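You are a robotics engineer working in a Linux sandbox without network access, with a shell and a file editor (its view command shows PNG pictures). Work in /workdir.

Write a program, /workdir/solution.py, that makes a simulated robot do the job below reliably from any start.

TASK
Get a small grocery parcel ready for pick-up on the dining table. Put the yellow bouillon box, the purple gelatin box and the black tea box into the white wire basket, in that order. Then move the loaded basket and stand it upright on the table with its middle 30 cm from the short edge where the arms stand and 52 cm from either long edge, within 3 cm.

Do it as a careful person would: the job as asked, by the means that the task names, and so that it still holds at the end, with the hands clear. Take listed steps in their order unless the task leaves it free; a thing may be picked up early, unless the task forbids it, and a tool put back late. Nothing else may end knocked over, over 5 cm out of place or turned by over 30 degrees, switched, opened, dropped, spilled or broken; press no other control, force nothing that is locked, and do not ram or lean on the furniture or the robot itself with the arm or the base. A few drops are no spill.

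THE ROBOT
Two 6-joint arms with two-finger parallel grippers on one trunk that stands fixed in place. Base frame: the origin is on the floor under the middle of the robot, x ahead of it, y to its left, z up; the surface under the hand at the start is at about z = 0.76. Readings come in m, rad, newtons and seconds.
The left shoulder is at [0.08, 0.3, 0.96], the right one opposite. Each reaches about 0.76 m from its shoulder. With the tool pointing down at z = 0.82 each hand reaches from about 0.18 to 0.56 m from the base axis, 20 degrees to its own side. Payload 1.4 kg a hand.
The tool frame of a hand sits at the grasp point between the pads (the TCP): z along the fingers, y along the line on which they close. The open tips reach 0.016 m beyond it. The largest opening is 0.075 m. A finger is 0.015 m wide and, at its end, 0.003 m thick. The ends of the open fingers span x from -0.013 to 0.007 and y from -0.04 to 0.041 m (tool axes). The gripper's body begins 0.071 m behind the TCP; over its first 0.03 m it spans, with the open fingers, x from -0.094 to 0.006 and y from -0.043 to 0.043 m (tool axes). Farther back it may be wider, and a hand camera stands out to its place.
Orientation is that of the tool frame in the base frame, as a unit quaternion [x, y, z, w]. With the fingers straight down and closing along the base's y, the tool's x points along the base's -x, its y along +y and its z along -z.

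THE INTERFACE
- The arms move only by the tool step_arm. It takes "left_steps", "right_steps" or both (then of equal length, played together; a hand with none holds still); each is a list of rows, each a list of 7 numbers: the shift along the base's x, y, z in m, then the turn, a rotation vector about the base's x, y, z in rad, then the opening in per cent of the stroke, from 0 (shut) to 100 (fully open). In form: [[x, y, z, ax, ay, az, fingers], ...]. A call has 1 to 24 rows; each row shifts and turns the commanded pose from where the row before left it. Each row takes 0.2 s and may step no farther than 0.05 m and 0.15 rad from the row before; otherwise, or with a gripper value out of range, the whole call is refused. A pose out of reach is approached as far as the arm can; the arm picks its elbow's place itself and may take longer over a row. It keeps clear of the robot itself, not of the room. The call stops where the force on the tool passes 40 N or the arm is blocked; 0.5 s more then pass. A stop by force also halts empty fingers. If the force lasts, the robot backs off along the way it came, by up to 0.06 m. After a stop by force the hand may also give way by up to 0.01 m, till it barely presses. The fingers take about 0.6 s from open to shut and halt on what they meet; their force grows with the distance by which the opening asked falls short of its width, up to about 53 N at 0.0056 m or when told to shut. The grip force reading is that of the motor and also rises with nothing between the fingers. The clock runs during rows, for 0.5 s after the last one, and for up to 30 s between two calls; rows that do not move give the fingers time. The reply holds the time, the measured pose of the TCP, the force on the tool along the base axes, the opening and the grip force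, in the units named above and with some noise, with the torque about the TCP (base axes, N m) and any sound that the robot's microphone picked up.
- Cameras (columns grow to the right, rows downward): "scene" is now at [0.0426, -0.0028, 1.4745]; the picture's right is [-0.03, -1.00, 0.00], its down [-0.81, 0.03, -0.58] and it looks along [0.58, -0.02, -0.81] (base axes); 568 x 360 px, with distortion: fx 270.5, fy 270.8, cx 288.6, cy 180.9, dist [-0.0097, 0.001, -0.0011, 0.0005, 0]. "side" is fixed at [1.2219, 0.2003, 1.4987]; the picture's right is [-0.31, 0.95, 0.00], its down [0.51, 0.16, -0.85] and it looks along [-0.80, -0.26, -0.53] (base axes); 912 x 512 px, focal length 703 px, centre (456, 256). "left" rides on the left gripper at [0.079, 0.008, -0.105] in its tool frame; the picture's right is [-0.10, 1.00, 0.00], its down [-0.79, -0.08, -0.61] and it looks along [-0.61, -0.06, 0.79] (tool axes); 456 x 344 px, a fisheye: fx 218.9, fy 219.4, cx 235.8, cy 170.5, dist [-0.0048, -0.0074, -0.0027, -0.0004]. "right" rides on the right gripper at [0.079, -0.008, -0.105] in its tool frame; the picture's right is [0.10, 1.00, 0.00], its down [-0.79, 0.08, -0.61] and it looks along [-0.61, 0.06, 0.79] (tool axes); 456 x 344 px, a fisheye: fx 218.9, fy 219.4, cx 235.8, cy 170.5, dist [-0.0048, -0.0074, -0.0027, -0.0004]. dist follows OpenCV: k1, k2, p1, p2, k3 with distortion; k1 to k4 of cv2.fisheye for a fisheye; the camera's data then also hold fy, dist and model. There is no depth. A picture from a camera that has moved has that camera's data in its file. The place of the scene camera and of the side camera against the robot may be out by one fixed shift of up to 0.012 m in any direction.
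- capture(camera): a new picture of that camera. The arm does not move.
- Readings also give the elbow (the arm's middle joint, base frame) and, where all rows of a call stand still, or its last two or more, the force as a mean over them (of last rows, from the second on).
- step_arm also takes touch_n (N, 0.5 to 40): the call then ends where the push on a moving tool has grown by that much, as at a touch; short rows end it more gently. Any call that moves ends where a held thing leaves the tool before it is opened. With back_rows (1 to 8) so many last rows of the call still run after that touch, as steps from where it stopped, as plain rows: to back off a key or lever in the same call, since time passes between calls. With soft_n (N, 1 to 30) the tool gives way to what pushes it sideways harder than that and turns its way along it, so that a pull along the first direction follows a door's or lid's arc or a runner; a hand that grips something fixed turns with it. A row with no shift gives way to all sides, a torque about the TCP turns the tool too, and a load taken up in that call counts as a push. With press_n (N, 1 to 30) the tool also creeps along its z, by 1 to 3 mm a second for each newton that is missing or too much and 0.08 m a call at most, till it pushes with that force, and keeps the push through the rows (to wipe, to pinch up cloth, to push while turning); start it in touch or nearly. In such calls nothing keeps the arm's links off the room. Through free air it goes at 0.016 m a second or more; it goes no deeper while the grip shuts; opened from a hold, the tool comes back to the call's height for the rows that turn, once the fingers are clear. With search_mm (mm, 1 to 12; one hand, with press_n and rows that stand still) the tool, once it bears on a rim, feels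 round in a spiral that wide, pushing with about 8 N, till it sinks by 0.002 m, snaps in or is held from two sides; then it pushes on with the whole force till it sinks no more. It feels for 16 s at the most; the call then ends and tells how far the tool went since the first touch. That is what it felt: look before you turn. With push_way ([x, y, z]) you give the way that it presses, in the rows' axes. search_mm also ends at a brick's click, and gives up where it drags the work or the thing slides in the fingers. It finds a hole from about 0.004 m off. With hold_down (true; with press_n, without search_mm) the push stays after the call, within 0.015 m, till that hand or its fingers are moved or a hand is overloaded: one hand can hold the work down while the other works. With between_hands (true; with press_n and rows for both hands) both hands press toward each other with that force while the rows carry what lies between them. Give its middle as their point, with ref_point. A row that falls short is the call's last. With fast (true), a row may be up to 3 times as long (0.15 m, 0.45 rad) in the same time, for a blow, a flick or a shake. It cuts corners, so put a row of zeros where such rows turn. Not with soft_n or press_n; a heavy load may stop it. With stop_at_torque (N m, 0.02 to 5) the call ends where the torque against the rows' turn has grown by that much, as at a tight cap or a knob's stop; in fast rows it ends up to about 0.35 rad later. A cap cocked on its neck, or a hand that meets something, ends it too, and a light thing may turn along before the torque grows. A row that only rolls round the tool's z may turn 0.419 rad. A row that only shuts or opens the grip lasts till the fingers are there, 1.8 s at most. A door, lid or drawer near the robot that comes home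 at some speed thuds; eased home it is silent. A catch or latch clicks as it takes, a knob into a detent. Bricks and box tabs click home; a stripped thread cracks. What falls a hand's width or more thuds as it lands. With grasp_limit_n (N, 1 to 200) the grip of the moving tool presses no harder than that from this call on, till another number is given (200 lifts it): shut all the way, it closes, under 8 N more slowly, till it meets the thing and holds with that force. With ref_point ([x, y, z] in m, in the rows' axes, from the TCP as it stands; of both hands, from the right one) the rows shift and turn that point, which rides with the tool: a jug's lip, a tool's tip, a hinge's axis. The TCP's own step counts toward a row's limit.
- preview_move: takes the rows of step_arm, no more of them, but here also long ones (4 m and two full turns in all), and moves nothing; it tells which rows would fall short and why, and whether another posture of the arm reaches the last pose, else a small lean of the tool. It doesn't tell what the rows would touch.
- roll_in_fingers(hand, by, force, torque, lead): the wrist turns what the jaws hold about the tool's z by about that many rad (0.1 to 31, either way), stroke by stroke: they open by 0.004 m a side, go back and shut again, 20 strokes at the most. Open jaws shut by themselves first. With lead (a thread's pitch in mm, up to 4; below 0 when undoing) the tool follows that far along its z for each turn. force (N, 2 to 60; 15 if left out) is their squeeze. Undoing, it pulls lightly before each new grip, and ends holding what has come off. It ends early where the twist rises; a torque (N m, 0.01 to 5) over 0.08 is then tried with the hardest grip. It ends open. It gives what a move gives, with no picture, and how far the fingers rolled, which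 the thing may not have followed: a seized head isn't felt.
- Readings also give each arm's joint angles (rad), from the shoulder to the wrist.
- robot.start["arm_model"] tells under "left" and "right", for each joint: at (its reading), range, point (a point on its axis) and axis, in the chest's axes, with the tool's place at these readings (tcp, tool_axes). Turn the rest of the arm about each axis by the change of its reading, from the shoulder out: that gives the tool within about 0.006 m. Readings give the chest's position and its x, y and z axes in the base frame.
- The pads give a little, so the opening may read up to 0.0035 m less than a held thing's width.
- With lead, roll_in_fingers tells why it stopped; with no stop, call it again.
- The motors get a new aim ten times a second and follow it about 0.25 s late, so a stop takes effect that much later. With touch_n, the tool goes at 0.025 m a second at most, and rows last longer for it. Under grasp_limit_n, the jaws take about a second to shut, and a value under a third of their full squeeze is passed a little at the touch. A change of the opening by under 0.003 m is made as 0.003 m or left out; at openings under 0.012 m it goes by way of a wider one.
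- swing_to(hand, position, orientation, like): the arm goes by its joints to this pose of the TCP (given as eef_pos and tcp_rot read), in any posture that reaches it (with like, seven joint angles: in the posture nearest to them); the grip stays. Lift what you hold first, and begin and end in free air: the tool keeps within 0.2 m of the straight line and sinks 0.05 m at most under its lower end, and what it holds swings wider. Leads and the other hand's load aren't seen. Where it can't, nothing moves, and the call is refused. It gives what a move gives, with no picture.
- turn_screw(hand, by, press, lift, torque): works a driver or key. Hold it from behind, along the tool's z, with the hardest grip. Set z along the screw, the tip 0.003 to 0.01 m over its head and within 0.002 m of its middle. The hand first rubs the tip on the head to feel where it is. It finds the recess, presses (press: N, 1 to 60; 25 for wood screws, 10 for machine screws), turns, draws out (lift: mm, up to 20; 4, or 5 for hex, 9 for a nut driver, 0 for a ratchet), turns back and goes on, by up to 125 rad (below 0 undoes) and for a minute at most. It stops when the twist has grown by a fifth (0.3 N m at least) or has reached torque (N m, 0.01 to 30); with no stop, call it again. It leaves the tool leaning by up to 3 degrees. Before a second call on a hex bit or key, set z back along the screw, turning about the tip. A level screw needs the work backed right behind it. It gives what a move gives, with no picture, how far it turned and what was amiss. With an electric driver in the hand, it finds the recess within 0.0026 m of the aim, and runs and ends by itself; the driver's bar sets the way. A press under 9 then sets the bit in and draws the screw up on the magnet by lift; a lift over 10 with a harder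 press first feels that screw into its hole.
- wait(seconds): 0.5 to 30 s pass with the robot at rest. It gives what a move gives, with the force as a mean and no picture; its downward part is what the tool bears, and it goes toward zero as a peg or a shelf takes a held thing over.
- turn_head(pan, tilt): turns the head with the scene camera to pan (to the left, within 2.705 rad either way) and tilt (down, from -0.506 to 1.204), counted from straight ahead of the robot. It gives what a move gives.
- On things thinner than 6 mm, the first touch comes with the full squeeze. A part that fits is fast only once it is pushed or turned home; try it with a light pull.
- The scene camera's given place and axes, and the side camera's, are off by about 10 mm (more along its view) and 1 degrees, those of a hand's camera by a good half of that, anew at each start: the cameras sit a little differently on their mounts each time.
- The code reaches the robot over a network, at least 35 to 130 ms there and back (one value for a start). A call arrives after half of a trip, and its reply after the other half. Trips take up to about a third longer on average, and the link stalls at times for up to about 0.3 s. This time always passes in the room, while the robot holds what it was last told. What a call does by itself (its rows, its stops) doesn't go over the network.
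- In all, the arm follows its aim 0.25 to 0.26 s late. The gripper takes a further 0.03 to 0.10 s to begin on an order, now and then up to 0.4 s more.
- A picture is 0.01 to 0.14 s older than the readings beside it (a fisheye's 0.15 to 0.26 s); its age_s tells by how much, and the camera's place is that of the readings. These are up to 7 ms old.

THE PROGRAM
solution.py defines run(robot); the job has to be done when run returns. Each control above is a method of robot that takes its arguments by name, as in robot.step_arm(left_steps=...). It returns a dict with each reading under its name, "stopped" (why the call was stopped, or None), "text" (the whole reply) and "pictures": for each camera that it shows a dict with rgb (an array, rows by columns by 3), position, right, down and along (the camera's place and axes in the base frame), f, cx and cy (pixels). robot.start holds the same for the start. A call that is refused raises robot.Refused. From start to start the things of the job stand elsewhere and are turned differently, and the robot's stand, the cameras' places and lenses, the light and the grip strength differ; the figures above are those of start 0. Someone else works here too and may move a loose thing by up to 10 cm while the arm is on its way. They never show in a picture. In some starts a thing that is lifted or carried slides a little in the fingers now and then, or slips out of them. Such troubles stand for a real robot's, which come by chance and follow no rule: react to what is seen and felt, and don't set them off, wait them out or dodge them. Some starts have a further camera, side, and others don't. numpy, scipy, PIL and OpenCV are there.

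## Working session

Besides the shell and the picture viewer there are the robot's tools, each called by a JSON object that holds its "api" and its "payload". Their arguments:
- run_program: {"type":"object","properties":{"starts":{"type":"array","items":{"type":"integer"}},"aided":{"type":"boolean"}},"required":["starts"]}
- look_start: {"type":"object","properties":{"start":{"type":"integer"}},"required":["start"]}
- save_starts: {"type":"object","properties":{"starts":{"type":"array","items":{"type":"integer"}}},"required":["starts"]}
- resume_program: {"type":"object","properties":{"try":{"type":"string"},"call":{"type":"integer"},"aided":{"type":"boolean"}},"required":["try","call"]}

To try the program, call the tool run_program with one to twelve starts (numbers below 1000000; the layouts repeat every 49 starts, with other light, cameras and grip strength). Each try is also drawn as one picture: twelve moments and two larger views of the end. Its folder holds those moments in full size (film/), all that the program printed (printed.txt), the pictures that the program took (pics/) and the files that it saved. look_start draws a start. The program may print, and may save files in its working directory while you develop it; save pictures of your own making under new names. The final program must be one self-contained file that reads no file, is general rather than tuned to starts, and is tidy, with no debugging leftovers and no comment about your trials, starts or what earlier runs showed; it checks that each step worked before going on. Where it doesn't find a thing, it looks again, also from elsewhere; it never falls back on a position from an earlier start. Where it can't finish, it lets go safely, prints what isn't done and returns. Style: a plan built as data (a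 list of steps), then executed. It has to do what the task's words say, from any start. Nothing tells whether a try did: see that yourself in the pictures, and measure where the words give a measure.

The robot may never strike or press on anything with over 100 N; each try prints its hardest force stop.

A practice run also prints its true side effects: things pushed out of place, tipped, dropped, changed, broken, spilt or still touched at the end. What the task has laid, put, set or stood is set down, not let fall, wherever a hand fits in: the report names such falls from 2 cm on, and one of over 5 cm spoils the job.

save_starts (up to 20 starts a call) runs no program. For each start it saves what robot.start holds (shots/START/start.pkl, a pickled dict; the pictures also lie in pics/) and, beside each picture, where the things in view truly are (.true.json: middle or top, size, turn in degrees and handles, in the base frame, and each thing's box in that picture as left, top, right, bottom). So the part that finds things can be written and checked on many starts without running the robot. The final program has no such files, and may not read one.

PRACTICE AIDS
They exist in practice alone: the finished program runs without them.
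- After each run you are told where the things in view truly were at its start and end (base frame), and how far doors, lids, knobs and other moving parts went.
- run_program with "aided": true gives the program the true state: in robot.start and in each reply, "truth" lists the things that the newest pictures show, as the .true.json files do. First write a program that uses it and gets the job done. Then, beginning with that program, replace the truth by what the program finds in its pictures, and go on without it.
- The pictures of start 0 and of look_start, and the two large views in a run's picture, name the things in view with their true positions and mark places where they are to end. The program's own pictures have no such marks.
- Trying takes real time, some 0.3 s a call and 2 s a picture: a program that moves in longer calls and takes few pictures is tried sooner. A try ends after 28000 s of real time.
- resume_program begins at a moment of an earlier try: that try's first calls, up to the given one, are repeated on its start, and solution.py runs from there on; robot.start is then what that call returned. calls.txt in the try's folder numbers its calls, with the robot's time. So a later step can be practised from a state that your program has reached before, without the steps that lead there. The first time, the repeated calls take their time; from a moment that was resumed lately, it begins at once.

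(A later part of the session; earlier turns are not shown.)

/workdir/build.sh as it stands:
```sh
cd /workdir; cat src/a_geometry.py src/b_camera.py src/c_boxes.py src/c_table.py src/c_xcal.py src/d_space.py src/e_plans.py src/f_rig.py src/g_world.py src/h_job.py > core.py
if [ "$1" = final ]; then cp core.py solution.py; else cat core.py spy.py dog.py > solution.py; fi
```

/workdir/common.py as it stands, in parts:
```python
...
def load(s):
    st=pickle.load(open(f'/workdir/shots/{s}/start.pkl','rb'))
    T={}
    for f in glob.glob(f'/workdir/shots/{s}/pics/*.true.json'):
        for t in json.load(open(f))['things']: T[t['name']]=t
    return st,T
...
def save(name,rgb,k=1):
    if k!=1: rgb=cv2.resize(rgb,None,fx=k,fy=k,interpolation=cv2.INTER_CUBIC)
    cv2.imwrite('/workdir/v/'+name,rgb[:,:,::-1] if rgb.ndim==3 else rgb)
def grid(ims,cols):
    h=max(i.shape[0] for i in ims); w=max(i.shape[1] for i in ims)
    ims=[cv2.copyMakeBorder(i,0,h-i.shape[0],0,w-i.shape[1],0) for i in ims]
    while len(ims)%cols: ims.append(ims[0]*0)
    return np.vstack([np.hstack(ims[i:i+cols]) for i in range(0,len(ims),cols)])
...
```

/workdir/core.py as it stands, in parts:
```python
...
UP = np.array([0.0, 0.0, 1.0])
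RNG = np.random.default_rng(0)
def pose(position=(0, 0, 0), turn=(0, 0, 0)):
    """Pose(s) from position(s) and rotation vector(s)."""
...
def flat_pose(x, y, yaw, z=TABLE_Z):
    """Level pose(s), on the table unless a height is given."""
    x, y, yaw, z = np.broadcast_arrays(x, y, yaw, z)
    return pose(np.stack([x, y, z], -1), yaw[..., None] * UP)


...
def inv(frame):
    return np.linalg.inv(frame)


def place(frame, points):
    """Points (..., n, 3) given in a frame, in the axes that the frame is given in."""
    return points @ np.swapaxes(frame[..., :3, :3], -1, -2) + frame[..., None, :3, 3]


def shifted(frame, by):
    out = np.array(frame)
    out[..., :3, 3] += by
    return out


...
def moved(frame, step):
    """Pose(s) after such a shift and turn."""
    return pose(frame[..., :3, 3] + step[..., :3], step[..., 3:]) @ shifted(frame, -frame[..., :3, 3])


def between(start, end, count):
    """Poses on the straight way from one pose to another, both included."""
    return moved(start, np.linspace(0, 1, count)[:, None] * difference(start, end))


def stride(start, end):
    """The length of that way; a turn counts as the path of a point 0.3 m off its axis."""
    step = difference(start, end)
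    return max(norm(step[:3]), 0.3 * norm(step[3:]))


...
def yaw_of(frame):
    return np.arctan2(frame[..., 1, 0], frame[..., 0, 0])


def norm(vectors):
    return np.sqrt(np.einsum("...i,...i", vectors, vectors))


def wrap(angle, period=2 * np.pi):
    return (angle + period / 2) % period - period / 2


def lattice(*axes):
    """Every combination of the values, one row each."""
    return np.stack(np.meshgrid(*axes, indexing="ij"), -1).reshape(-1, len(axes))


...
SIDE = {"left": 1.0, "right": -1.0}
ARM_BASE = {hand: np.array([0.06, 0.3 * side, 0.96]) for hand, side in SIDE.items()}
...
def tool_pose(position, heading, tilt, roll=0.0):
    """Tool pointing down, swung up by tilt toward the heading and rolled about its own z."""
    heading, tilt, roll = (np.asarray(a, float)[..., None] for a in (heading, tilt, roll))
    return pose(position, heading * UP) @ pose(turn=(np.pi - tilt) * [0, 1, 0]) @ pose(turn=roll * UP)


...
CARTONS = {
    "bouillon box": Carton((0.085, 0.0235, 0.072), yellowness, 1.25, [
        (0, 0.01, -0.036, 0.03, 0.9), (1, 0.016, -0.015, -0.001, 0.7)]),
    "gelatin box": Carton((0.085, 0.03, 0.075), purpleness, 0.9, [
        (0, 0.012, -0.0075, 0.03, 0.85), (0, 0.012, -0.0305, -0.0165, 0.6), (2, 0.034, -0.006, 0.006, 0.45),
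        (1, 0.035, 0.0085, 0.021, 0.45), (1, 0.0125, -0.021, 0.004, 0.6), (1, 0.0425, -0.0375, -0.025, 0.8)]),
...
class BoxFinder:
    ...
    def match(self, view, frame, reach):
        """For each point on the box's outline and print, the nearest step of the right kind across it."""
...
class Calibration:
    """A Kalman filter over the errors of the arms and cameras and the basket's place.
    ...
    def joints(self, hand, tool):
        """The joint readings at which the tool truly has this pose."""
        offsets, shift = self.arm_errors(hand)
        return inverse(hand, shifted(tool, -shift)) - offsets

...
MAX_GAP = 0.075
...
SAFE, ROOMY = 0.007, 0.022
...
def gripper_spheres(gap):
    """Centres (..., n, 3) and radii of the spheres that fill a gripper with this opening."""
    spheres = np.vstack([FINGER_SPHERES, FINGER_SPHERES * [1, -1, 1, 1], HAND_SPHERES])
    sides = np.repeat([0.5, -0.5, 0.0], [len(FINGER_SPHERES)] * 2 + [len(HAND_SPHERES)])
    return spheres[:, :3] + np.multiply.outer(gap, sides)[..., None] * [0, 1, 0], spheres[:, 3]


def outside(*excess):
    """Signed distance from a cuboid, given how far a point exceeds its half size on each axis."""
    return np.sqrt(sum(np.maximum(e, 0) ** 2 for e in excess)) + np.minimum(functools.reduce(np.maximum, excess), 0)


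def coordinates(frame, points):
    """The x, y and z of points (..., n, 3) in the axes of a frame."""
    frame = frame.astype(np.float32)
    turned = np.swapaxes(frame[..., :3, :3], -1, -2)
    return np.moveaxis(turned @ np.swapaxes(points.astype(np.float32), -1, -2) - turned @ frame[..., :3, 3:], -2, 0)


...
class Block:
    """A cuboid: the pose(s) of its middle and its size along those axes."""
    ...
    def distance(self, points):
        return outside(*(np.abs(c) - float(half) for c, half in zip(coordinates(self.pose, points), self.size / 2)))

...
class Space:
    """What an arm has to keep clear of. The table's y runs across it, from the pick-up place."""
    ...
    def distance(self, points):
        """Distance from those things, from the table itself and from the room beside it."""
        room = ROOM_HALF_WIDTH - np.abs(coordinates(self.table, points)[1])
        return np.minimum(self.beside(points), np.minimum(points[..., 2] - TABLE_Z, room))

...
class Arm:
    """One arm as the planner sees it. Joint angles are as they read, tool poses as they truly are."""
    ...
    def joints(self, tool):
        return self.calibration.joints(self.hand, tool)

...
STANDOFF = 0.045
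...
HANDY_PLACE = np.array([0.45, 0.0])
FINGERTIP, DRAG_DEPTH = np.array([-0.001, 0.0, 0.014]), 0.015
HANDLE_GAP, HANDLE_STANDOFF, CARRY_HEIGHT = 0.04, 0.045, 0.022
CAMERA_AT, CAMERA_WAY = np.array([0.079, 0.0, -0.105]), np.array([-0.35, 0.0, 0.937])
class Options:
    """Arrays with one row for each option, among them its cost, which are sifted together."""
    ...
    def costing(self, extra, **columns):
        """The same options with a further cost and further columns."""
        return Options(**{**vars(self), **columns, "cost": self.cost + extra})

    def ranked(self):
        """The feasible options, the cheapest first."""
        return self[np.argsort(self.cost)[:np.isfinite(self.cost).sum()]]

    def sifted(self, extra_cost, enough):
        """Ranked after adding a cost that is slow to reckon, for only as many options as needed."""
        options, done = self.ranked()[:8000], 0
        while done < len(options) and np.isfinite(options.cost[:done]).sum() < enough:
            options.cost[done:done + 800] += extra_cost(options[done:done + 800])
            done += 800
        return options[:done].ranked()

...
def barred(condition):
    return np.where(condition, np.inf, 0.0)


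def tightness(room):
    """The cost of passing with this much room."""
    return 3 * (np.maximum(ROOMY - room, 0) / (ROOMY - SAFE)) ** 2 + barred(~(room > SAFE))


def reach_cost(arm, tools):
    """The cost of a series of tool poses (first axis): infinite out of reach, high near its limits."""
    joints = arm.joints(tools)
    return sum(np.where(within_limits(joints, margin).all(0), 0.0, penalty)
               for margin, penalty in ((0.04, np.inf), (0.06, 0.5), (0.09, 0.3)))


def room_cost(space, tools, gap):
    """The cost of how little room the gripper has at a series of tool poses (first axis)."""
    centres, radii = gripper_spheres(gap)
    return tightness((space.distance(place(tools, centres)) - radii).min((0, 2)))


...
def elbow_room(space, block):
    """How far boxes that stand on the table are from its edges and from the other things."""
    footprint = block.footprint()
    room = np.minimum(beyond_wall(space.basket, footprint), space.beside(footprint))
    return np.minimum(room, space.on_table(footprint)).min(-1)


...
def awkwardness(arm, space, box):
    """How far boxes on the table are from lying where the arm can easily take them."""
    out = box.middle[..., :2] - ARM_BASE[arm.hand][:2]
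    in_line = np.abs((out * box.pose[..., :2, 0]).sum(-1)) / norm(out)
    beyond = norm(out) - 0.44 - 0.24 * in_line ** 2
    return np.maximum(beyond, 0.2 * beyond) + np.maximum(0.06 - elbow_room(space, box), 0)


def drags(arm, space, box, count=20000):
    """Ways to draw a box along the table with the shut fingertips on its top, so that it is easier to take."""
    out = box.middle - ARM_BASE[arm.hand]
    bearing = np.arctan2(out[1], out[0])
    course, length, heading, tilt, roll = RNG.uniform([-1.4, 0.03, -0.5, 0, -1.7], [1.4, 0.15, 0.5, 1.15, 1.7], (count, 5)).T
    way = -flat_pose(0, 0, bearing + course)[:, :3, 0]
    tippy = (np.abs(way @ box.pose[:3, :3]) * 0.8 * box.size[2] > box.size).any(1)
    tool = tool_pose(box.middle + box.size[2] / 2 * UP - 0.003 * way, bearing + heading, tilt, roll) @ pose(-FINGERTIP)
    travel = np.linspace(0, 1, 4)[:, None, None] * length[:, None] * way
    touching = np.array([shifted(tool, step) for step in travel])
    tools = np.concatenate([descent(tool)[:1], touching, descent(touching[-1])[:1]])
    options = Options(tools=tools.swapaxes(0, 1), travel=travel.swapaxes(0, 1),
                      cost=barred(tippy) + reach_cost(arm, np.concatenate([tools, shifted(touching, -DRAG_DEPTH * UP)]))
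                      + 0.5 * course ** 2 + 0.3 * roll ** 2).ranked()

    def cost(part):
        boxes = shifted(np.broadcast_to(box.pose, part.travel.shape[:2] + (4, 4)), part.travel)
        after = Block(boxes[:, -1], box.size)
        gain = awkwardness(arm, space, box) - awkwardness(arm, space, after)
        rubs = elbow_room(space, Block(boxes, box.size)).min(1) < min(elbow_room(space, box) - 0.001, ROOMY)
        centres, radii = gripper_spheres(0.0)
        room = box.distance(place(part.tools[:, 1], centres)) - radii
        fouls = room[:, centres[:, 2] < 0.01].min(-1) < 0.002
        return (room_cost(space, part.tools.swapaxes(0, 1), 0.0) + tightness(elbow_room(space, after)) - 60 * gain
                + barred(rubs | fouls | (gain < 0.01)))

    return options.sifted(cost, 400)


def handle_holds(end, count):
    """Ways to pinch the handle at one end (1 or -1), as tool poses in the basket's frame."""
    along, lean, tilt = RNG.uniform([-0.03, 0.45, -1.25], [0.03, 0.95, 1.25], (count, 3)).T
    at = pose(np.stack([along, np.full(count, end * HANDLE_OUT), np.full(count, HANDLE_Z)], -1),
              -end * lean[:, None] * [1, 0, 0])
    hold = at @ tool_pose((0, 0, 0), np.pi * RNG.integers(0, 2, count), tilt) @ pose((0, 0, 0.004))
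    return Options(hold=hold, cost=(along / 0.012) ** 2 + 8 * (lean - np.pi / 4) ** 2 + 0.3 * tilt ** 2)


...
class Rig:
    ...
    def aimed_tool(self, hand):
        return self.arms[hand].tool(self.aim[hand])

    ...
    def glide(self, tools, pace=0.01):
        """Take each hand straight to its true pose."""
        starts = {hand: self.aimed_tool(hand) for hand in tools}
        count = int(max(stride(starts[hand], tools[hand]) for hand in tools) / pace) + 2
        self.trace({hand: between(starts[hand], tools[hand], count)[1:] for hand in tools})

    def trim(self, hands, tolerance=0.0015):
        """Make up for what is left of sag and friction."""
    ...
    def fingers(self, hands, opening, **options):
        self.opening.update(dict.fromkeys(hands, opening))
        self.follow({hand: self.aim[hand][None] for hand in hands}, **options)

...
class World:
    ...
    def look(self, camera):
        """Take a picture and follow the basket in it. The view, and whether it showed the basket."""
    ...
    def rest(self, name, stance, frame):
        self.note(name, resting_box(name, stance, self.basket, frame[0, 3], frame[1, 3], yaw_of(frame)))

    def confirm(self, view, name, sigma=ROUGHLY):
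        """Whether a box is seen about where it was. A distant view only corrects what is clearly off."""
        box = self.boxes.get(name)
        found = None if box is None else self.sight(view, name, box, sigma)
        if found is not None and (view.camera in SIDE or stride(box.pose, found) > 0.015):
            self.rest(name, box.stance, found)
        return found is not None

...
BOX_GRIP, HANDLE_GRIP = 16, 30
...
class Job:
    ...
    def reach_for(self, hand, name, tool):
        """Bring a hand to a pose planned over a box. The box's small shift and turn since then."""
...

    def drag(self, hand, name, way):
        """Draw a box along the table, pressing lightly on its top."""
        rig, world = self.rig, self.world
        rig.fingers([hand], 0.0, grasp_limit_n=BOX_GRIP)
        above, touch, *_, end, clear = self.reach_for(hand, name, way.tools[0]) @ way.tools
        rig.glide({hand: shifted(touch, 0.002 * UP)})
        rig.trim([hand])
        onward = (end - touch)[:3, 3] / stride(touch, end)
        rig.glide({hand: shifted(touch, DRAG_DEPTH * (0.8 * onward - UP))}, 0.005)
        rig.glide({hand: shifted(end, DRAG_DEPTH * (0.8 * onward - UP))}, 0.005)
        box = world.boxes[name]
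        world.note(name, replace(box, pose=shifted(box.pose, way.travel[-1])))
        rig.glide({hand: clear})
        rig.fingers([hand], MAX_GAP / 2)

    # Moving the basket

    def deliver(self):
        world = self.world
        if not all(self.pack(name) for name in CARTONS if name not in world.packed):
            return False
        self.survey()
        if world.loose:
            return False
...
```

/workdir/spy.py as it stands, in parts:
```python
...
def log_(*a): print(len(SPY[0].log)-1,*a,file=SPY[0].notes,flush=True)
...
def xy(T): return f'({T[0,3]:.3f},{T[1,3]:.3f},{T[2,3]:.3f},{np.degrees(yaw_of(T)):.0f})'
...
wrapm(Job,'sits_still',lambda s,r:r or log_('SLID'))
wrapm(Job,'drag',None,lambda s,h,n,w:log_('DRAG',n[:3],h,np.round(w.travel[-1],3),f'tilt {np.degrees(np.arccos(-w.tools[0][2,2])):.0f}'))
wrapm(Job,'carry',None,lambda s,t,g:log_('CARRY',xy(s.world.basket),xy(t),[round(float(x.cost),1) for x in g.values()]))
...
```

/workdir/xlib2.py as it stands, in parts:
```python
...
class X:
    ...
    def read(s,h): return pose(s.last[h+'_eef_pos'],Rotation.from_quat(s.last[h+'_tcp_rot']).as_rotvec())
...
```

```bash
cd /workdir && cp -r src /tmp/src_015 && python3 - <<'E'
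import re
p='src/e_plans.py'; s=open(p).read()
s=s.replace("FINGERTIP, DRAG_DEPTH = np.array([-0.001, 0.0, 0.014]), 0.015\n","""HOOK_OVER, HOOK_PRESS = 0.016, 0.016
# The tip of the shut fingers, and the ways in which their four edges run back from it (tool frame).
FINGERTIP = np.array([0.003, 0.0, 0.016])
FINGER_RUNS = lattice([0.0, -0.9], [-0.2, 0.2], [-1.0])
""")
s=s.replace("beyond = norm(out) - 0.44 - 0.24 * in_line ** 2","beyond = norm(out) - 0.45 - 0.22 * in_line")
a=s.index("def drags("); b=s.index("def handle_holds(")
s=s[:a]+'''def hooks(arm, box, count):
    """Poses of the shut fingers that lie over an edge of a box's top like a ramp, and draw it without tipping it."""
    quarter = RNG.integers(0, 4, count)
    along, heading, tilt, roll = RNG.uniform([-1, -0.5, 0.3, -1.9], [1, 0.5, 1.15, 1.9], (count, 4)).T
    deep, wide = box.size[quarter % 2], box.size[1 - quarter % 2]
    edge = box.pose @ flat_pose(0, 0, quarter * np.pi / 2, 0) @ flat_pose(
        deep / 2, along * (wide / 2 - 0.02), 0, box.size[2] / 2)
    out = box.middle - ARM_BASE[arm.hand]
    aslant = wrap(np.arctan2(out[1], out[0]) + heading - yaw_of(edge))
    runs = place(tool_pose((0, 0, 0), aslant, tilt, roll), FINGER_RUNS)
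    ramp = np.arctan2(runs[..., 2], -runs[..., 0]).min(-1)
    tip = HOOK_OVER * np.stack([np.ones(count), np.tan(aslant), -np.tan(ramp)], -1)
    unfit = (deep < 0.7 * box.size[2]) | (np.abs(aslant) > 0.95) | (np.abs(ramp - 0.6) > 0.33)
    return Options(edge=edge, hook=edge @ tool_pose(tip, aslant, tilt, roll) @ pose(-FINGERTIP),
                   cost=30 * (ramp - 0.6) ** 2 + aslant ** 2 + 0.2 * roll ** 2 + barred(unfit)).ranked()


def drags(arm, space, box):
    """Ranked ways to draw a box along the table, so that it is easier to take."""
    options = hooks(arm, box, 200000)
    course, length = RNG.uniform([-0.5, 0.04], [0.5, 0.14], (len(options), 2)).T
    travel = np.linspace(0, 1, 4)[:, None, None] * -length[:, None] * flat_pose(
        0, 0, yaw_of(options.edge) + course)[:, :3, 0]
    lever = (options.edge[:, :3, 3] - box.middle) * [1, 1, 0]
    turn = 100 * np.cross(lever, travel)
    boxes = moved(box.pose, np.concatenate([travel - np.cross(turn, lever), turn], -1))
    pulling = np.array([shifted(options.hook, step - HOOK_PRESS * UP) for step in travel])
    tools = np.array([shifted(pulling[0], 1.5 * STANDOFF * UP), *pulling, shifted(pulling[-1], 1.5 * STANDOFF * UP)])
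    after = Block(boxes[-1], box.size)
    gain = awkwardness(arm, space, box) - awkwardness(arm, space, after)
    options = options.costing(reach_cost(arm, tools) + course ** 2 - 40 * gain + barred(gain < 0.01),
                              tools=tools.swapaxes(0, 1), boxes=boxes.swapaxes(0, 1))

    def cost(part):
        room = elbow_room(space, Block(part.boxes, box.size))
        centres, radii = gripper_spheres(0.0)
        fouls = (box.distance(place(part.hook, centres)) - radii)[:, centres[:, 2] < -0.03].min(-1) < SAFE
        rubs = room.min(1) < np.minimum(room[:, 0] - 0.001, ROOMY)
        return room_cost(space, part.tools.swapaxes(0, 1), 0.0) + tightness(room[:, -1]) + barred(rubs | fouls)

    return options.sifted(cost, 400)


'''+s[b:]
open(p,'w').write(s)
p='src/h_job.py'; s=open(p).read()
a=s.index("    def drag(self"); b=s.index("    # Moving the basket")
s=s[:a]+'''    def drag(self, hand, name, way):
        """Draw a box along the table stroke by stroke, for as long as the fingertips are seen to be behind it."""
        rig, world = self.rig, self.world
        rig.fingers([hand], 0.0, grasp_limit_n=BOX_GRIP)
        above, start, *_, end, _ = self.reach_for(hand, name, way.tools[0]) @ way.tools
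        rig.glide({hand: above})
        rig.trim([hand])
        rig.glide({hand: start}, 0.006)
        for tool in between(start, end, int(stride(start, end) / 0.02) + 2)[1:]:
            box, before = world.boxes[name], rig.tool(hand)
            rig.glide({hand: tool}, 0.005)
            world.rest(name, box.stance, shifted(box.pose, 0.7 * (rig.tool(hand) - before)[:3, 3]))
            seen, box = world.confirm(world.look(hand)[0], name), world.boxes[name]
            x, y, _ = np.abs(coordinates(box.pose, place(rig.tool(hand), FINGERTIP[None])))
            if not seen or outside(x - box.size[0] / 2, y - box.size[1] / 2) < -0.006:
                break
        rig.glide({hand: shifted(rig.aimed_tool(hand), (above - start)[:3, 3])})
        rig.fingers([hand], MAX_GAP / 2)

'''+s[b:]
open(p,'w').write(s)
s=open('spy.py').read()
s=s.replace("""log_('DRAG',n[:3],h,np.round(w.travel[-1],3),f'tilt {np.degrees(np.arccos(-w.tools[0][2,2])):.0f}')""","""log_('DRAG',n[:3],h,f'c{w.cost:.1f}',xy(w.boxes[0]),xy(w.boxes[-1]),'tip',(1000*place(inv(w.edge)@w.hook,FINGERTIP[None])[0]).round(),f'tilt {np.degrees(np.arccos(-w.tools[0][2,2])):.0f} roll {s.rig.arms[h].joints(w.hook)[5]:.2f}')""")
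open('spy.py','w').write(s)
E
sh build.sh; cat > t32.py <<'E'
from common import *
from core import *
import time
c=Calibration(); sp=Space(flat_pose(.62,-.02,0),None,[])
for s in (6,7,9,13,14,24,26,31,35,41):
    T=load(s)[1]; t=T['box of black tea']; b=Block(flat_pose(*t['centre'][:2],np.radians(t['yaw']),.7975),CARTONS['tea box'].size)
    for h in SIDE:
        a=Arm(h,c); t0=time.time(); o=drags(a,sp,b)
        if not len(o): continue
        w=o[0]; B=w.boxes[-1]; out=B[:2,3]-ARM_BASE[h][:2]
        print(s,h,len(o),f'c{w.cost:.1f} {time.time()-t0:.1f}s tip',(1000*place(inv(w.edge)@w.hook,FINGERTIP[None])[0]).round(),'edge',(inv(b.pose)@w.edge)[:2,3].round(3),f'tilt {np.degrees(np.arccos(-w.hook[2,2])):.0f} q',a.joints(w.hook).round(2),'len',stride(w.tools[1],w.tools[-2]).round(3),f'r {norm(out):.2f} rel {np.degrees(wrap(yaw_of(B)-np.arctan2(out[1],out[0]),np.pi)):.0f}')
E
python3 t32.py
```

```text
Traceback (most recent call last):
  File "/workdir/t32.py", line 8, in <module>
    a=Arm(h,c); t0=time.time(); o=drags(a,sp,b)
                                  ~~~~~^^^^^^^^
  File "/workdir/core.py", line 1233, in drags
    gain = awkwardness(arm, space, box) - awkwardness(arm, space, after)
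           ~~~~~~~~~~~^^^^^^^^^^^^^^^^^
  File "/workdir/core.py", line 1201, in awkwardness
    return np.maximum(beyond, 0.2 * beyond) + np.maximum(0.06 - elbow_room(space, box), 0)
                                                                ~~~~~~~~~~^^^^^^^^^^^^
  File "/workdir/core.py", line 1114, in elbow_room
    room = np.minimum(beyond_wall(space.basket, footprint), space.beside(footprint))
                      ~~~~~~~~~~~^^^^^^^^^^^^^^^^^^^^^^^^^
  File "/workdir/core.py", line 845, in beyond_wall
    x, y, _ = np.abs(coordinates(basket, points))
                     ~~~~~~~~~~~^^^^^^^^^^^^^^^^
  File "/workdir/core.py", line 800, in coordinates
    frame = frame.astype(np.float32)
            ^^^^^^^^^^^^
AttributeError: 'NoneType' object has no attribute 'astype'
```

```bash
cd /workdir && sed -i 's/sp=Space(flat_pose(.62,-.02,0),None,\[\])/sp=Space(flat_pose(.62,-.02,0),flat_pose(.45,.35,0),[])/' t32.py && python3 t32.py
```

```text
6 right 790 c-4.5 0.7s tip [ 16.  -3. -11.] edge [ 0.036 -0.033] tilt 50 q [-0.11  1.06  1.03  0.19  1.41  0.2 ] len 0.139 r 0.51 rel -31
7 right 456 c-5.3 0.7s tip [16.  3. -8.] edge [0.036 0.032] tilt 62 q [ 0.09  1.21  0.86 -0.01  1.74  0.28] len 0.126 r 0.59 rel 32
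13 right 795 c-4.1 0.7s tip [ 16.  -5. -11.] edge [ 0.04  -0.032] tilt 53 q [-0.04  0.91  1.35 -0.05  1.6   0.11] len 0.138 r 0.49 rel -33
14 right 797 c-7.1 0.7s tip [ 16.   0. -11.] edge [-0.035  0.032] tilt 54 q [-0.15  1.11  0.97  0.11  1.51 -0.01] len 0.139 r 0.52 rel -52
24 right 791 c-2.9 0.8s tip [ 16.   2. -11.] edge [0.033 0.033] tilt 52 q [-0.02  1.02  1.1   0.17  1.92  0.05] len 0.14 r 0.51 rel 19
26 right 798 c-5.3 0.7s tip [ 16.  -1. -11.] edge [-0.038 -0.033] tilt 55 q [-0.04  1.03  1.12  0.07  1.85  0.03] len 0.135 r 0.51 rel 39
31 right 794 c-3.4 0.7s tip [ 16.  -1. -10.] edge [ 0.022 -0.033] tilt 54 q [-0.    1.07  1.03  0.17  1.18 -0.03] len 0.139 r 0.50 rel -32
35 right 797 c-5.0 0.6s tip [ 16.  -3. -12.] edge [ 0.013 -0.033] tilt 50 q [-0.25  0.83  1.46 -0.03  1.56 -0.3 ] len 0.136 r 0.43 rel -59
41 right 493 c-6.2 0.7s tip [16.  2. -8.] edge [ 0.039 -0.033] tilt 53 q [-0.07  1.26  0.77  0.21  1.36 -1.64] len 0.131 r 0.58 rel -43
```

```bash
cd /workdir && cat > t33.py <<'E'
from common import *
from core import *
c=Calibration()
T=load(9)[1]; t=T['box of black tea']; b=Block(flat_pose(*t['centre'][:2],np.radians(t['yaw']),.7975),CARTONS['tea box'].size)
for h in SIDE:
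  a=Arm(h,c)
  for d in (0,.005,.01,.02):
    bb=Block(shifted(b.pose,[-d,0,0]),b.size); o=hooks(a,bb,200000)
    ok=np.isfinite(reach_cost(a,np.array([shifted(o.hook,-.016*UP),shifted(o.hook,.05*UP)])))
    print(h,d,len(o),ok.sum(),o.cost[ok][:1],a.joints(o.hook[ok][:1]),(inv(bb.pose)@o.edge[ok][:1])[:,:2,3])
E
python3 t33.py
```

```text
left 0 44284 124 [1.3632] [[0.3922 1.3293 0.703  0.1753 1.7478 1.9504]] [[ 0.039  -0.0325]]
left 0.005 44837 215 [1.3271] [[0.4028 1.3213 0.7051 0.179  1.7738 1.8535]] [[ 0.035  -0.0325]]
left 0.01 44240 301 [0.6519] [[ 0.4184  1.309   0.7177 -0.0137  1.6927  0.4361]] [[ 0.0387 -0.0325]]
left 0.02 44545 681 [0.5355] [[ 0.4323  1.289   0.7444 -0.004   1.6925  0.3881]] [[ 0.0331 -0.0325]]
right 0 36149 327 [2.3997] [[0.377  1.3427 0.6834 0.1044 1.8504 1.6314]] [[-0.0041 -0.0325]]
right 0.005 36372 752 [1.9968] [[ 0.3482  1.326   0.6969  0.1326  1.3094 -1.6323]] [[-0.0305 -0.0325]]
right 0.01 35962 1286 [1.7031] [[ 0.3459  1.3087  0.7124  0.1565  1.3156 -1.621 ]] [[-0.0349 -0.0325]]
right 0.02 35886 3137 [0.594] [[0.3917 1.2926 0.7116 0.0337 1.6607 0.0359]] [[-0.0143 -0.0325]]
```

```bash
cd /workdir && python3 - <<'E'
p='src/e_plans.py'; s=open(p).read()
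s=s.replace("HOOK_OVER, HOOK_PRESS = 0.016, 0.016","HOOK_PRESS = 0.016")
s=s.replace("along, heading, tilt, roll = RNG.uniform([-1, -0.5, 0.3, -1.9], [1, 0.5, 1.15, 1.9], (count, 4)).T","along, over, heading, tilt, roll = RNG.uniform(\n        [-1, 0.008, -0.5, 0.6, -1.9], [1, 0.018, 0.5, 1.2, 1.9], (count, 5)).T")
s=s.replace("tip = HOOK_OVER * np.stack","tip = over[:, None] * np.stack")
s=s.replace("cost=30 * (ramp - 0.6) ** 2 + aslant ** 2 + 0.2 * roll ** 2 + barred(unfit)).ranked()","cost=30 * (ramp - 0.6) ** 2 - 250 * over + aslant ** 2 + 0.2 * roll ** 2 + barred(unfit)).ranked()")
s=s.replace("[:, centres[:, 2] < -0.03].min(-1) < SAFE","[:, centres[:, 2] < -0.04].min(-1) < SAFE")
open(p,'w').write(s)
E
sh build.sh; python3 t32.py
```

```text
6 right 798 c-8.9 0.8s tip [ 18.   0. -11.] edge [ 0.038 -0.033] tilt 58 q [-0.11  0.99  1.23 -0.06  1.26 -0.28] len 0.138 r 0.52 rel -29
7 right 735 c-9.2 0.8s tip [18.  3. -9.] edge [0.03  0.032] tilt 60 q [0.08 1.25 0.77 0.09 1.73 0.63] len 0.123 r 0.59 rel 39
9 left 292 c-5.8 0.7s tip [ 15. -10.  -7.] edge [ 0.039 -0.032] tilt 58 q [0.38 1.3  0.8  0.04 1.71 1.81] len 0.104 r 0.67 rel -8
9 right 669 c-9.3 0.6s tip [16.  6. -5.] edge [ 0.037 -0.032] tilt 60 q [ 0.44  1.34  0.71  0.07  1.32 -1.62] len 0.138 r 0.60 rel -56
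13 right 800 c-8.3 0.8s tip [ 17.  -4. -12.] edge [ 0.037 -0.032] tilt 50 q [-0.1   0.95  1.24  0.09  1.5   0.47] len 0.131 r 0.49 rel -36
14 right 794 c-11.5 0.8s tip [ 18.   3. -11.] edge [-0.031  0.032] tilt 50 q [-0.13  1.13  0.91  0.24  1.42 -0.83] len 0.139 r 0.51 rel -56
24 right 796 c-7.1 0.8s tip [ 18.   6. -11.] edge [0.032 0.032] tilt 57 q [-0.05  0.95  1.31 -0.09  1.76 -0.07] len 0.135 r 0.52 rel 22
26 right 800 c-9.6 0.8s tip [ 18.   1. -11.] edge [-0.034 -0.033] tilt 53 q [-0.04  1.04  1.1   0.09  1.75 -0.22] len 0.139 r 0.50 rel 41
31 right 800 c-7.8 0.8s tip [ 18.  -2. -13.] edge [ 0.036 -0.032] tilt 51 q [ 0.04  1.04  1.05  0.19  1.27 -0.02] len 0.135 r 0.52 rel -23
35 right 798 c-9.4 0.7s tip [ 18.   1. -13.] edge [ 0.012 -0.033] tilt 44 q [-0.24  0.83  1.46  0.09  1.4  -1.31] len 0.131 r 0.44 rel -61
41 right 711 c-10.0 0.7s tip [17. -9. -8.] edge [ 0.04  -0.032] tilt 55 q [-0.09  1.26  0.79  0.17  1.85  1.59] len 0.13 r 0.59 rel -42
```

```bash
cd /workdir && cat > n1.py <<'E'
import re,sys,glob,numpy as np
rows=[]
for f in sorted(glob.glob(f'runs/{sys.argv[1]}_start*/notes.txt')):
    for l in open(f):
        m=re.match(r'(\d+)\s+sight (\w+) (\w+) (held)? ?q(\S+) l(\S+) s(\S+) v(\S+) exp \((\S+)\) got \((\S+)\).*true\((\S+)\) t(\S+)',l)
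        if not m: continue
        P=lambda s:np.array(list(map(float,s.split(','))))
        e,g,t=P(m[9]),P(m[10]),P(m[11]); de=np.linalg.norm((e-t)[:3]); dg=np.linalg.norm((g-t)[:3])
        rows.append((f.split('/')[1][9:],int(m[1]),m[2],m[3],bool(m[4]),*map(float,m.group(5,6,7,8)),de,dg,float(m[12]),'FAIL' in l))
print(len(rows))
for cam in ('scene','hand'):
  for n in ('bou','gel','tea'):
    R=[r for r in rows if r[3]==n and (r[2]=='scene')==(cam=='scene') and not r[4]]
    pos=[r for r in R if r[9]<.02 and r[11]<10]; neg=[r for r in R if r[9]>.045]
    print(cam,n,'pos',len(pos),'q pct',np.percentile([r[5] for r in pos],[2,10,50]).round(2),'fails',sum(r[-1] for r in pos),'neg',len(neg),sorted(r[5] for r in neg if r[10]>.02)[-4:])
for r in rows:
    if r[-1] and r[9]<.02 and (r[2]!='scene' or len(sys.argv)>2): print(*r[:4],'held'*r[4],'q%.2f l%.2f s%.2f v%.2f de%.3f dg%.3f t%d'%r[5:12])
E
python3 n1.py 015
```

```text
837
scene bou pos 113 q pct [0.22 0.27 0.35] fails 1 neg 1 [0.13]
scene gel pos 116 q pct [0.26 0.31 0.39] fails 0 neg 0 []
scene tea pos 83 q pct [0.08 0.25 0.41] fails 6 neg 32 [0.05, 0.06, 0.06, 0.07]
hand bou pos 65 q pct [0.   0.27 0.47] fails 6 neg 0 []
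hand gel pos 63 q pct [0.05 0.33 0.49] fails 3 neg 0 []
hand tea pos 160 q pct [0.11 0.28 0.43] fails 7 neg 14 [0.04, 0.06, 0.06, 0.1]
14 50 right tea  q0.11 l0.26 s0.43 v1.00 de0.004 dg0.008 t0
14 72 right tea  q0.11 l0.27 s0.40 v1.00 de0.003 dg0.006 t0
14 92 right bou  q-0.00 l-0.56 s0.00 v0.54 de0.004 dg8.953 t0
14 326 right tea  q0.19 l0.43 s0.45 v0.96 de0.004 dg0.006 t90
32 60 right bou  q-0.00 l-0.56 s0.00 v0.54 de0.002 dg8.950 t0
32 78 left bou  q0.04 l0.46 s0.85 v0.06 de0.006 dg0.002 t0
32 165 left gel  q-0.00 l-0.35 s0.00 v0.60 de0.004 dg8.954 t0
32 191 left gel  q-0.04 l-0.05 s0.88 v0.66 de0.002 dg0.003 t0
32 226 right tea held q0.11 l0.19 s0.56 v0.96 de0.007 dg0.008 t0
32 228 right tea held q0.10 l0.20 s0.51 v0.96 de0.007 dg0.008 t1
32 264 left tea  q0.08 l0.26 s0.60 v0.25 de0.005 dg0.020 t0
41 48 right gel  q0.20 l0.33 s0.60 v1.00 de0.004 dg0.008 t0
41 63 right bou  q-0.00 l-0.54 s0.00 v0.54 de0.001 dg8.923 t0
41 194 right tea  q0.12 l0.19 s0.67 v0.99 de0.005 dg0.004 t0
5 115 left bou  q0.17 l0.37 s0.47 v0.98 de0.002 dg0.011 t90
5 119 left bou  q0.14 l0.26 s0.53 v0.96 de0.004 dg0.003 t90
6 69 right bou  q-0.00 l-0.56 s0.00 v0.54 de0.004 dg8.931 t0
6 85 right bou  q-0.00 l-0.56 s0.00 v0.54 de0.001 dg8.929 t0
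6 199 right tea  q0.18 l0.40 s0.45 v0.99 de0.002 dg0.006 t0
6 315 right tea  q0.10 l0.25 s0.42 v0.87 de0.001 dg0.004 t0
7 139 right tea  q0.18 l0.44 s0.40 v0.83 de0.003 dg0.001 t0
```

```bash
cd /workdir && cat src/b_camera.py; for s in 0 3 5 6 7 8 9 11 12 14 32 41; do ls runs/015_start$s | tr '\n' ' '; ls runs/015_start$s/pics | wc -l; done; ls runs/015_start14/pics | head
```

```text
# ---------------------------------------------------------------------------- pictures

FAR = 9.0


def sample(image, pixels, blend=cv2.INTER_LINEAR):
    """Values of an image at pixels (..., 2)."""
    flat = pixels.reshape(-1, 2).astype(np.float32)
    rows = np.vstack([flat, np.zeros((1024 - len(flat) % 1024, 2), np.float32)]).reshape(-1, 1024, 2)
    values = cv2.remap(image, rows, None, blend, borderMode=cv2.BORDER_REPLICATE)
    return values.reshape(-1, *image.shape[2:])[:len(flat)].reshape(pixels.shape[:-1] + image.shape[2:])


def blur(image, sigma):
    return cv2.GaussianBlur(image.astype(np.float32), (0, 0), sigma)


class View:
    """One picture with its lens, the pose it was given with and the pose it is believed to have."""

    def __init__(self, camera, picture, joints=None):
        self.camera, self.joints = camera, joints
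        self.rgb = np.asarray(picture["rgb"], np.float32)
        self.gray = self.rgb.mean(2)
        axes = np.array([picture["right"], picture["down"], picture["along"]], float).T
        self.given = pose(picture["position"], Rotation.from_matrix(axes).as_rotvec())
        self.pose = self.given
        self.focal = np.array([picture["f"], picture.get("fy", picture["f"])])
        self.centre = np.array([picture["cx"], picture["cy"]])
        self.fisheye = picture.get("model") == "fisheye"
        self.dist = np.array(picture.get("dist", np.zeros(5)), float)
        self.depth = np.full(self.gray.shape, FAR, np.float32)

    def pixels(self, points):
        """Pixels of points in the camera's own axes, and whether they are in the picture."""
        x, y, z = np.moveaxis(points, -1, 0)
        k = self.dist
        if self.fisheye:
            radius = np.hypot(x, y) + 1e-9
            angle = np.arctan2(radius, z)
            scale = angle * np.polyval(np.r_[k[3::-1], 1], angle ** 2) / radius
            u, v, inside = x * scale, y * scale, angle < 1.0
        else:
            x, y = x / np.maximum(z, 0.01), y / np.maximum(z, 0.01)
            r2 = x * x + y * y
            scale = np.polyval([k[4], k[1], k[0], 1], r2)
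            u = x * scale + 2 * k[2] * x * y + k[3] * (r2 + 2 * x * x)
            v = y * scale + 2 * k[3] * x * y + k[2] * (r2 + 2 * y * y)
            inside = (z > 0.05) & (r2 < 2.5)
        pixels = np.stack([u, v], -1) * self.focal + self.centre
        return pixels, inside & ((pixels > 1) & (pixels < np.array(self.gray.shape[::-1]) - 2)).all(-1)

    def visible(self, points):
        """As pixels(), but a point behind something known counts as out of the picture."""
        pixels, inside = self.pixels(points)
        return pixels, inside & (sample(self.depth, pixels, cv2.INTER_NEAREST) > norm(points))

    def project(self, points):
        """Pixels of points in the base frame, and whether they can be seen."""
        return self.visible((points - self.pose[:3, 3]) @ self.pose[:3, :3])

    def behind(self, bodies=(), rods=()):
        """The same view, blocked by convex bodies (corners) and by rods (start, end, radius) in the base frame."""
        view, to_camera = copy.copy(self), inv(self.pose)
        view.depth = np.full_like(self.depth, FAR)
        if len(rods):
            ends = place(to_camera, rods[:, :6].reshape(-1, 2, 3))
            pixels, inside = self.pixels(ends)
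            distances = np.where(inside.all(1), norm(ends[:, 0]), 0)
            for i in np.argsort(-distances)[:np.count_nonzero(distances)]:
                cv2.line(view.depth, *np.round(8 * pixels[i]).astype(int), distances[i],
                         int(2 * rods[i, 6] * self.focal[0] / distances[i] + 2), shift=3)
        for corners in bodies:
            corners = place(to_camera, corners)
            points = ((corners[:, None] + corners) / 2).reshape(-1, 3)
            points = points[points[:, 2] > (0.15 if self.fisheye else 0.45) * norm(points)]
            if len(points) > 2:
                hull = cv2.convexHull(np.round(self.pixels(points)[0]).astype(np.int32))
                body = cv2.fillConvexPoly(np.full_like(self.depth, FAR), hull, np.percentile(norm(points), 20))
                view.depth = np.minimum(view.depth, body)
        view.depth = np.minimum(view.depth, self.depth)
        return view


MAP_STEP = 0.005
MAP_X, MAP_Y = np.arange(0.1, 1.15, MAP_STEP), np.arange(-0.85, 0.85, MAP_STEP)


def top_view(view, image, height):
    """An image of the view laid out on a level plane (rows x, columns y); zero where unseen."""
    pixels, seen = view.project(lattice(MAP_X, MAP_Y, [height]))
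    return (sample(image, pixels) * seen).astype(np.float32).reshape(len(MAP_X), len(MAP_Y))


def peaks(score, count, spacing):
    """Indices of the highest values of a top view that lie some way apart."""
    size = 2 * int(spacing / MAP_STEP) + 1
    tops = np.argwhere((score >= cv2.dilate(score, np.ones((size, size), np.uint8))) & (score > 0))
    return tops[np.argsort(-score[tuple(tops.T)])[:count]]


class Scan:
    """Short runs of pixels across the lines of a model that has this pose in a camera's axes."""

    def __init__(self, view, frame, points, ways, reach):
        self.points, self.reach = points, reach
        self.pixels, self.seen = view.visible(place(frame, points))
        along = view.pixels(place(frame, points + 1e-3 * ways))[0] - self.pixels
        self.along = along / (norm(along)[:, None] + 1e-9)
        self.across = self.along[:, ::-1] * [-1, 1]
        self.steps = np.arange(-reach, reach + 0.1, 0.5)

    def profile(self, image, offset):
        at = self.pixels[:, None] + self.across[:, None] * (self.steps + offset)[..., None]
        return sum(sample(image, at + self.along[:, None] * k) for k in (-1.5, 0, 1.5)) / 3

    def settle(self, strength, clear, shape):
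        """Note where each line truly runs: at the top of the shape, where it is strongest and near."""
        best = np.argmax(strength * (1 - 0.3 * (self.steps / self.reach) ** 2), 1)
        rows, best = np.arange(len(best)), np.clip(best, 1, len(self.steps) - 2)
        before, top, after = (shape[rows, best + k] for k in (-1, 0, 1))
        offset = self.steps[best] + 0.5 * np.clip(
            (before - after) / (2 * np.minimum(before - 2 * top + after, -1e-6)), -1, 1)
        self.targets = self.pixels + self.across * offset[:, None]
        self.found = self.seen & clear[rows, best] & (np.abs(offset) < self.reach - 0.4)
        return self


@dataclass
class Sighting:
    """A thing's pose in a camera's axes, with the information that the picture holds on it."""
    pose: np.ndarray
    information: np.ndarray
    matched: int
    share: float
    likeness: float = 0.0
    shown: float = 0.0


UNSEEN = Sighting(pose(FAR * UP), np.eye(6), 0, 0.0)


def fit_lines(view, match, guess, spread, scale=1.0, start=None):
    """Pull a model's lines onto the picture; its pose (camera axes) is a guess with this covariance."""
    frame, stiffness = guess if start is None else start, np.linalg.inv(spread)
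    for reach in np.round(scale * np.array([6, 6, 5, 4, 3, 3, 2, 2])):
        scan = match(view, frame, reach)
        found = scan.found
        if found.sum() < 12:
            return UNSEEN

        def misses(x):
            pixels = view.pixels(place(frame @ pose(x[:3], x[3:]), scan.points[found]))[0]
            return ((pixels - scan.targets[found]) * scan.across[found]).sum(1)

        for _ in range(2):
            error, slope = jacobian(misses, np.zeros(6))
            weighted = slope.T / (1 + (4 * error / reach) ** 2) / (0.6 * scale) ** 2
            step = -np.linalg.solve(weighted @ slope + stiffness,
                                    weighted @ error + stiffness @ twist(inv(guess) @ frame))
            frame = frame @ pose(step[:3], step[3:])
    matched = int((np.abs(error) < 0.7 * scale).sum())
    return Sighting(frame, weighted @ slope, matched, matched / scan.seen.sum())


# ---------------------------------------------------------------------------- the basket in a picture

# Basket frame: origin under its middle, y along its length.
BASKET_HALF = 0.1, 0.18
BASKET_CORNER, BASKET_FLOOR, BASKET_RIM = 0.025, 0.006, 0.154
HANDLE_OUT, HANDLE_HALF, HANDLE_Z = 0.192, 0.05, 0.166
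CROSS_WIRES, LONG_WIRES = np.linspace(-0.14, 0.1, 5), np.linspace(-0.07, 0.065, 4)


def basket_wires():
    """Points along the basket's wires, with the wire's direction and radius at each."""
    (a, b), wires = BASKET_HALF, []
    for s in (1, -1):
        for z in (0.004, BASKET_RIM):
            wires += [((s * a, -0.15, z), (s * a, 0.15, z), 0.003),
                      ((-0.07, s * b, z), (0.07, s * b, z), 0.003)]
        wires += [((-0.04, s * HANDLE_OUT, HANDLE_Z), (0.04, s * HANDLE_OUT, HANDLE_Z), 0.004)]
        wires += [((s * a, y, 0.02), (s * a, y, 0.145), 0.002) for y in CROSS_WIRES]
        wires += [((x, s * b, 0.02), (x, s * b, 0.145), 0.002) for x in LONG_WIRES]
    wires += [((-0.085, y, 0.001), (0.085, y, 0.001), 0.002) for y in CROSS_WIRES]
    wires += [((x, -0.165, 0.004), (x, 0.165, 0.004), 0.002) for x in LONG_WIRES]
    rows = []
    for start, end, radius in wires:
        run = np.subtract(end, start)
        count = round(norm(run) / 0.018)
        rows += [np.r_[start + run * (i + 0.5) / count, run / norm(run), radius] for i in range(count)]
    rows = np.array(rows)
    return rows[:, :3], rows[:, 3:6], rows[:, 6]


WIRE_POINTS, WIRE_WAYS, WIRE_RADII = basket_wires()


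def wire_rods(basket):
    return np.c_[(*(place(basket, WIRE_POINTS + s * WIRE_WAYS) for s in (-0.011, 0.011)), WIRE_RADII)]


def line_image(view):
    """High on thin white lines."""
    whiteness = blur(view.rgb.min(2), 0.7)
    size = 11 if view.fisheye else 7
    return np.clip(cv2.morphologyEx(whiteness, cv2.MORPH_TOPHAT, np.ones((size, size), np.uint8)) - 8, 0, 50)


def match_wires(view, basket, reach):
    """For each wire point, the middle of the nearest bright line across it."""
    scan = Scan(view, basket, WIRE_POINTS, WIRE_WAYS, reach)
    half = np.maximum(WIRE_RADII * view.focal[0] / norm(place(basket, WIRE_POINTS)), 0.7)[:, None]
    middle = sum(scan.profile(view.gray, k * half) for k in (-0.55, 0, 0.55)) / 3
    left, right = scan.profile(view.gray, half + 1.5), scan.profile(view.gray, -half - 1.5)
    ridge, contrast = middle - (left + right) / 2, middle - np.maximum(left, right)
    return scan.settle(np.minimum(ridge, 2 * contrast), contrast > 10, ridge)


def best_basket(view, guesses, spread):
    fits = [fit_lines(view, match_wires, guess, spread) for guess in guesses]
    return max(fits, key=lambda fit: fit.matched * fit.share, default=UNSEEN)


def is_basket(sighting):
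    return sighting.matched >= 70 and sighting.share >= 0.45


def track_basket(view, expected, spread):
    """Find the basket about an expected pose (camera axes) that is uncertain by this covariance."""
    fit = fit_lines(view, match_wires, expected, 4 * spread)
    if is_basket(fit) and fit.share > 0.65:
        return fit
    draws = RNG.multivariate_normal(np.zeros(6), 2 * spread, 6000)
    guesses = expected @ pose(draws[:, :3], draws[:, 3:])
    lines = line_image(view)
    pixels, seen = view.visible(place(guesses, WIRE_POINTS[::3]))
    score = (sample(blur(lines, 2) - blur(lines, 7), pixels) * seen).sum(1)
    return best_basket(view, [expected, *guesses[np.argsort(-score)[:12]]], 4 * spread)


def search_basket(view):
    """Find the basket anywhere on the table, by its floor and rim in two top views."""
    lines, size = line_image(view), 45
    planes = []
    for height in (0.004, BASKET_RIM):
        top = top_view(view, lines, TABLE_Z + height)
        planes.append((blur(top, 1) - blur(top, 4), WIRE_POINTS[np.abs(WIRE_POINTS[:, 2] - height) < 0.004]))
    yaws, scores = np.radians(np.arange(-180, 180, 4)), []
    for yaw in yaws:
        scores.append(0)
        for top, points in planes:
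            cells = np.round(place(flat_pose(0, 0, yaw), points)[:, :2] / MAP_STEP).astype(int) + size
            pattern = np.zeros((2 * size + 1, 2 * size + 1), np.float32)
            pattern[tuple(cells.T)] = len(points) ** -0.5
            scores[-1] = scores[-1] + cv2.filter2D(top, -1, pattern, borderType=cv2.BORDER_CONSTANT)
    scores = np.array(scores)
    guesses = [inv(view.pose) @ flat_pose(MAP_X[i], MAP_Y[j], yaws[scores[:, i, j].argmax()] + flip)
               for i, j in peaks(scores.max(0), 5, 0.015) for flip in (0, np.pi)]
    return best_basket(view, guesses, np.diag([0.03, 0.03, 0.02, 0.03, 0.03, 0.1]) ** 2)


calls.txt film film.png log.pkl notes.txt pics printed.txt solution.py states.pkl 210
calls.txt film film.png log.pkl notes.txt pics printed.txt solution.py states.pkl 170
calls.txt film film.png log.pkl notes.txt pics printed.txt solution.py states.pkl 170
calls.txt film film.png notes.txt pics printed.txt solution.py 238
calls.txt film film.png log.pkl notes.txt pics printed.txt solution.py states.pkl 252
calls.txt film film.png log.pkl notes.txt pics printed.txt solution.py states.pkl 160
calls.txt film film.png notes.txt pics printed.txt solution.py 246
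calls.txt film film.png log.pkl notes.txt pics printed.txt solution.py states.pkl 182
calls.txt film film.png log.pkl notes.txt pics printed.txt solution.py states.pkl 186
calls.txt film film.png notes.txt pics printed.txt solution.py 244
calls.txt film film.png log.pkl notes.txt pics printed.txt solution.py states.pkl 242
calls.txt film film.png notes.txt pics printed.txt solution.py 244
000_left.json
000_left.png
000_right.json
000_right.png
000_scene.json
000_scene.png
000_side.json
000_side.png
005_scene.json
005_scene.png
```

```bash
cd /workdir && python3 - <<'E'
from common import *
ims=[]
for s,i,h in [(14,50,'right'),(14,72,'right'),(41,48,'right'),(41,194,'right'),(6,199,'right'),(6,315,'right'),(7,139,'right'),(32,226,'right'),(32,264,'left'),(32,191,'left'),(14,92,'right'),(32,78,'left')]:
    f=glob.glob(f'runs/015_start{s}/pics/{i:03d}_{h}.png')
    if not f: print('no',s,i); continue
    im=cv2.imread(f[0])[:,:,::-1].copy(); cv2.putText(im,f'{s} {i}',(5,15),0,.5,(0,255,0),1); ims.append(im)
save('m.png',grid(ims,4))
E
cat runs/015_start14/pics/050_right.json; head -5 runs/015_start14/calls.txt | cut -c1-200
```

```text
no 14 50
no 41 48
no 41 194
no 6 315
no 7 139
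no 32 226
no 32 264
no 32 191
no 14 92
no 32 78
1 2.0 s step_arm
2 5.1 s step_arm
3 8.3 s step_arm
4 8.4 s capture
5 9.7 s capturecat: runs/015_start14/pics/050_right.json: No such file or directory
```

View /workdir/v/m.png

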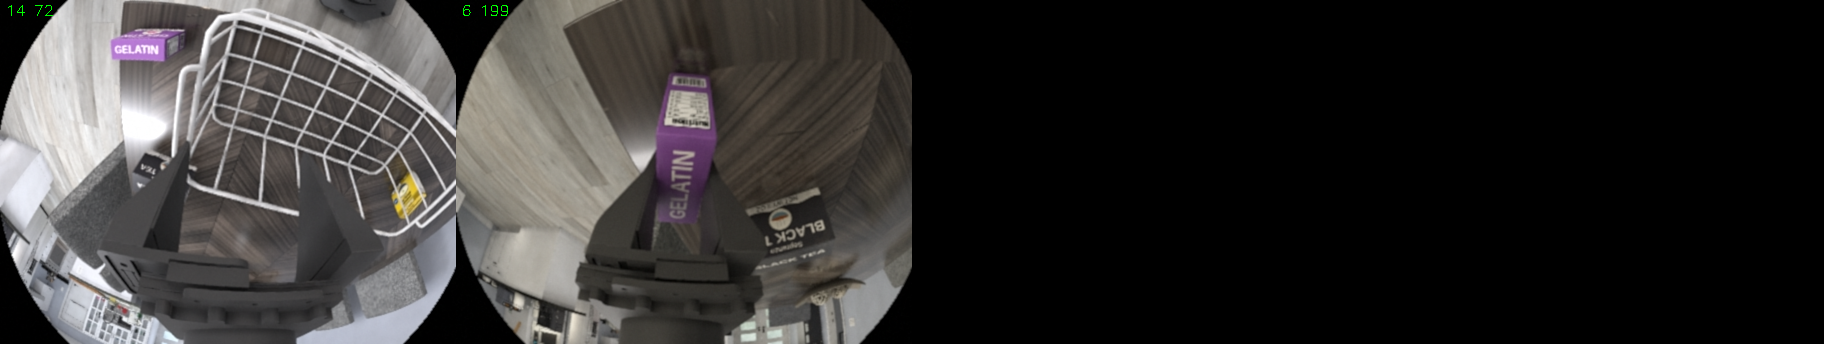

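```bash
cd /workdir && ls runs/015_start14/pics | grep png | tr '\n' ' ' | cut -c1-900; echo; grep -n capture runs/015_start14/calls.txt | cut -d' ' -f1 | cut -d: -f2| tr '\n' ' ' | cut -c1-400
```

```text
000_left.png 000_right.png 000_scene.png 000_side.png 005_scene.png 006_scene.png 008_left.png 011_left.png 013_left.png 016_left.png 019_left.png 021_left.png 025_left.png 028_scene.png 029_scene.png 031_right.png 034_right.png 036_right.png 039_right.png 043_right.png 045_right.png 048_right.png 052_scene.png 053_scene.png 054_scene.png 057_left.png 061_right.png 064_right.png 068_left.png 072_right.png 076_left.png 079_left.png 082_left.png 086_right.png 090_left.png 094_right.png 096_right.png 099_right.png 100_scene.png 102_scene.png 104_right.png 108_left.png 116_scene.png 117_right.png 120_scene.png 121_right.png 127_right.png 129_right.png 134_scene.png 135_right.png 139_scene.png 140_right.png 145_right.png 149_scene.png 150_scene.png 152_right.png 155_scene.png 156_right.png 159_scene.png 160_right.png 168_right.png 170_right.png 176_scene.png 177_right.png 182_scene.png 183_ri

4 5 7 9 11 13 15 17 20 22 23 25 27 29 31 34 36 38 41 42 43 45 48 50 53 56 59 61 63 66 69 72 74 76 77 79 81 84 91 92 95 96 102 104 108 109 113 114 119 123 124 126 129 130 133 134 142 144 149 150 155 156 163 166 167 169 173 174 176 177 179 180 183 184 202 205 207 210 211 214 215 226 228 230 233 234 239 240 251 253 255 258 259 262 263 274 276 278 281 282 287 288 299 301 303 306 307 312 313 324 326 32
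```

```bash
cd /workdir && cat > pv.py <<'E'
from common import *
import sys
def pic(run,i):
    caps=[int(l.split()[0]) for l in open(f'runs/{run}/calls.txt') if 'capture' in l]
    return [f for f in sorted(glob.glob(f'runs/{run}/pics/*.png')) if '/000_' not in f][caps.index(i)]
ims=[]
for a in sys.argv[3:]:
    s,i=a.split(':'); im=cv2.imread(pic(f'{sys.argv[1]}_start{s}',int(i)))[:,:,::-1].copy(); cv2.putText(im,a,(5,15),0,.5,(0,255,0),1); ims.append(im)
save('m.png',grid(ims,int(sys.argv[2])))
E
python3 pv.py 015 4 14:50 14:72 41:48 41:194 6:199 6:315 7:139 32:226 32:264 32:191 14:92 32:78
```

```text
(no output)
```

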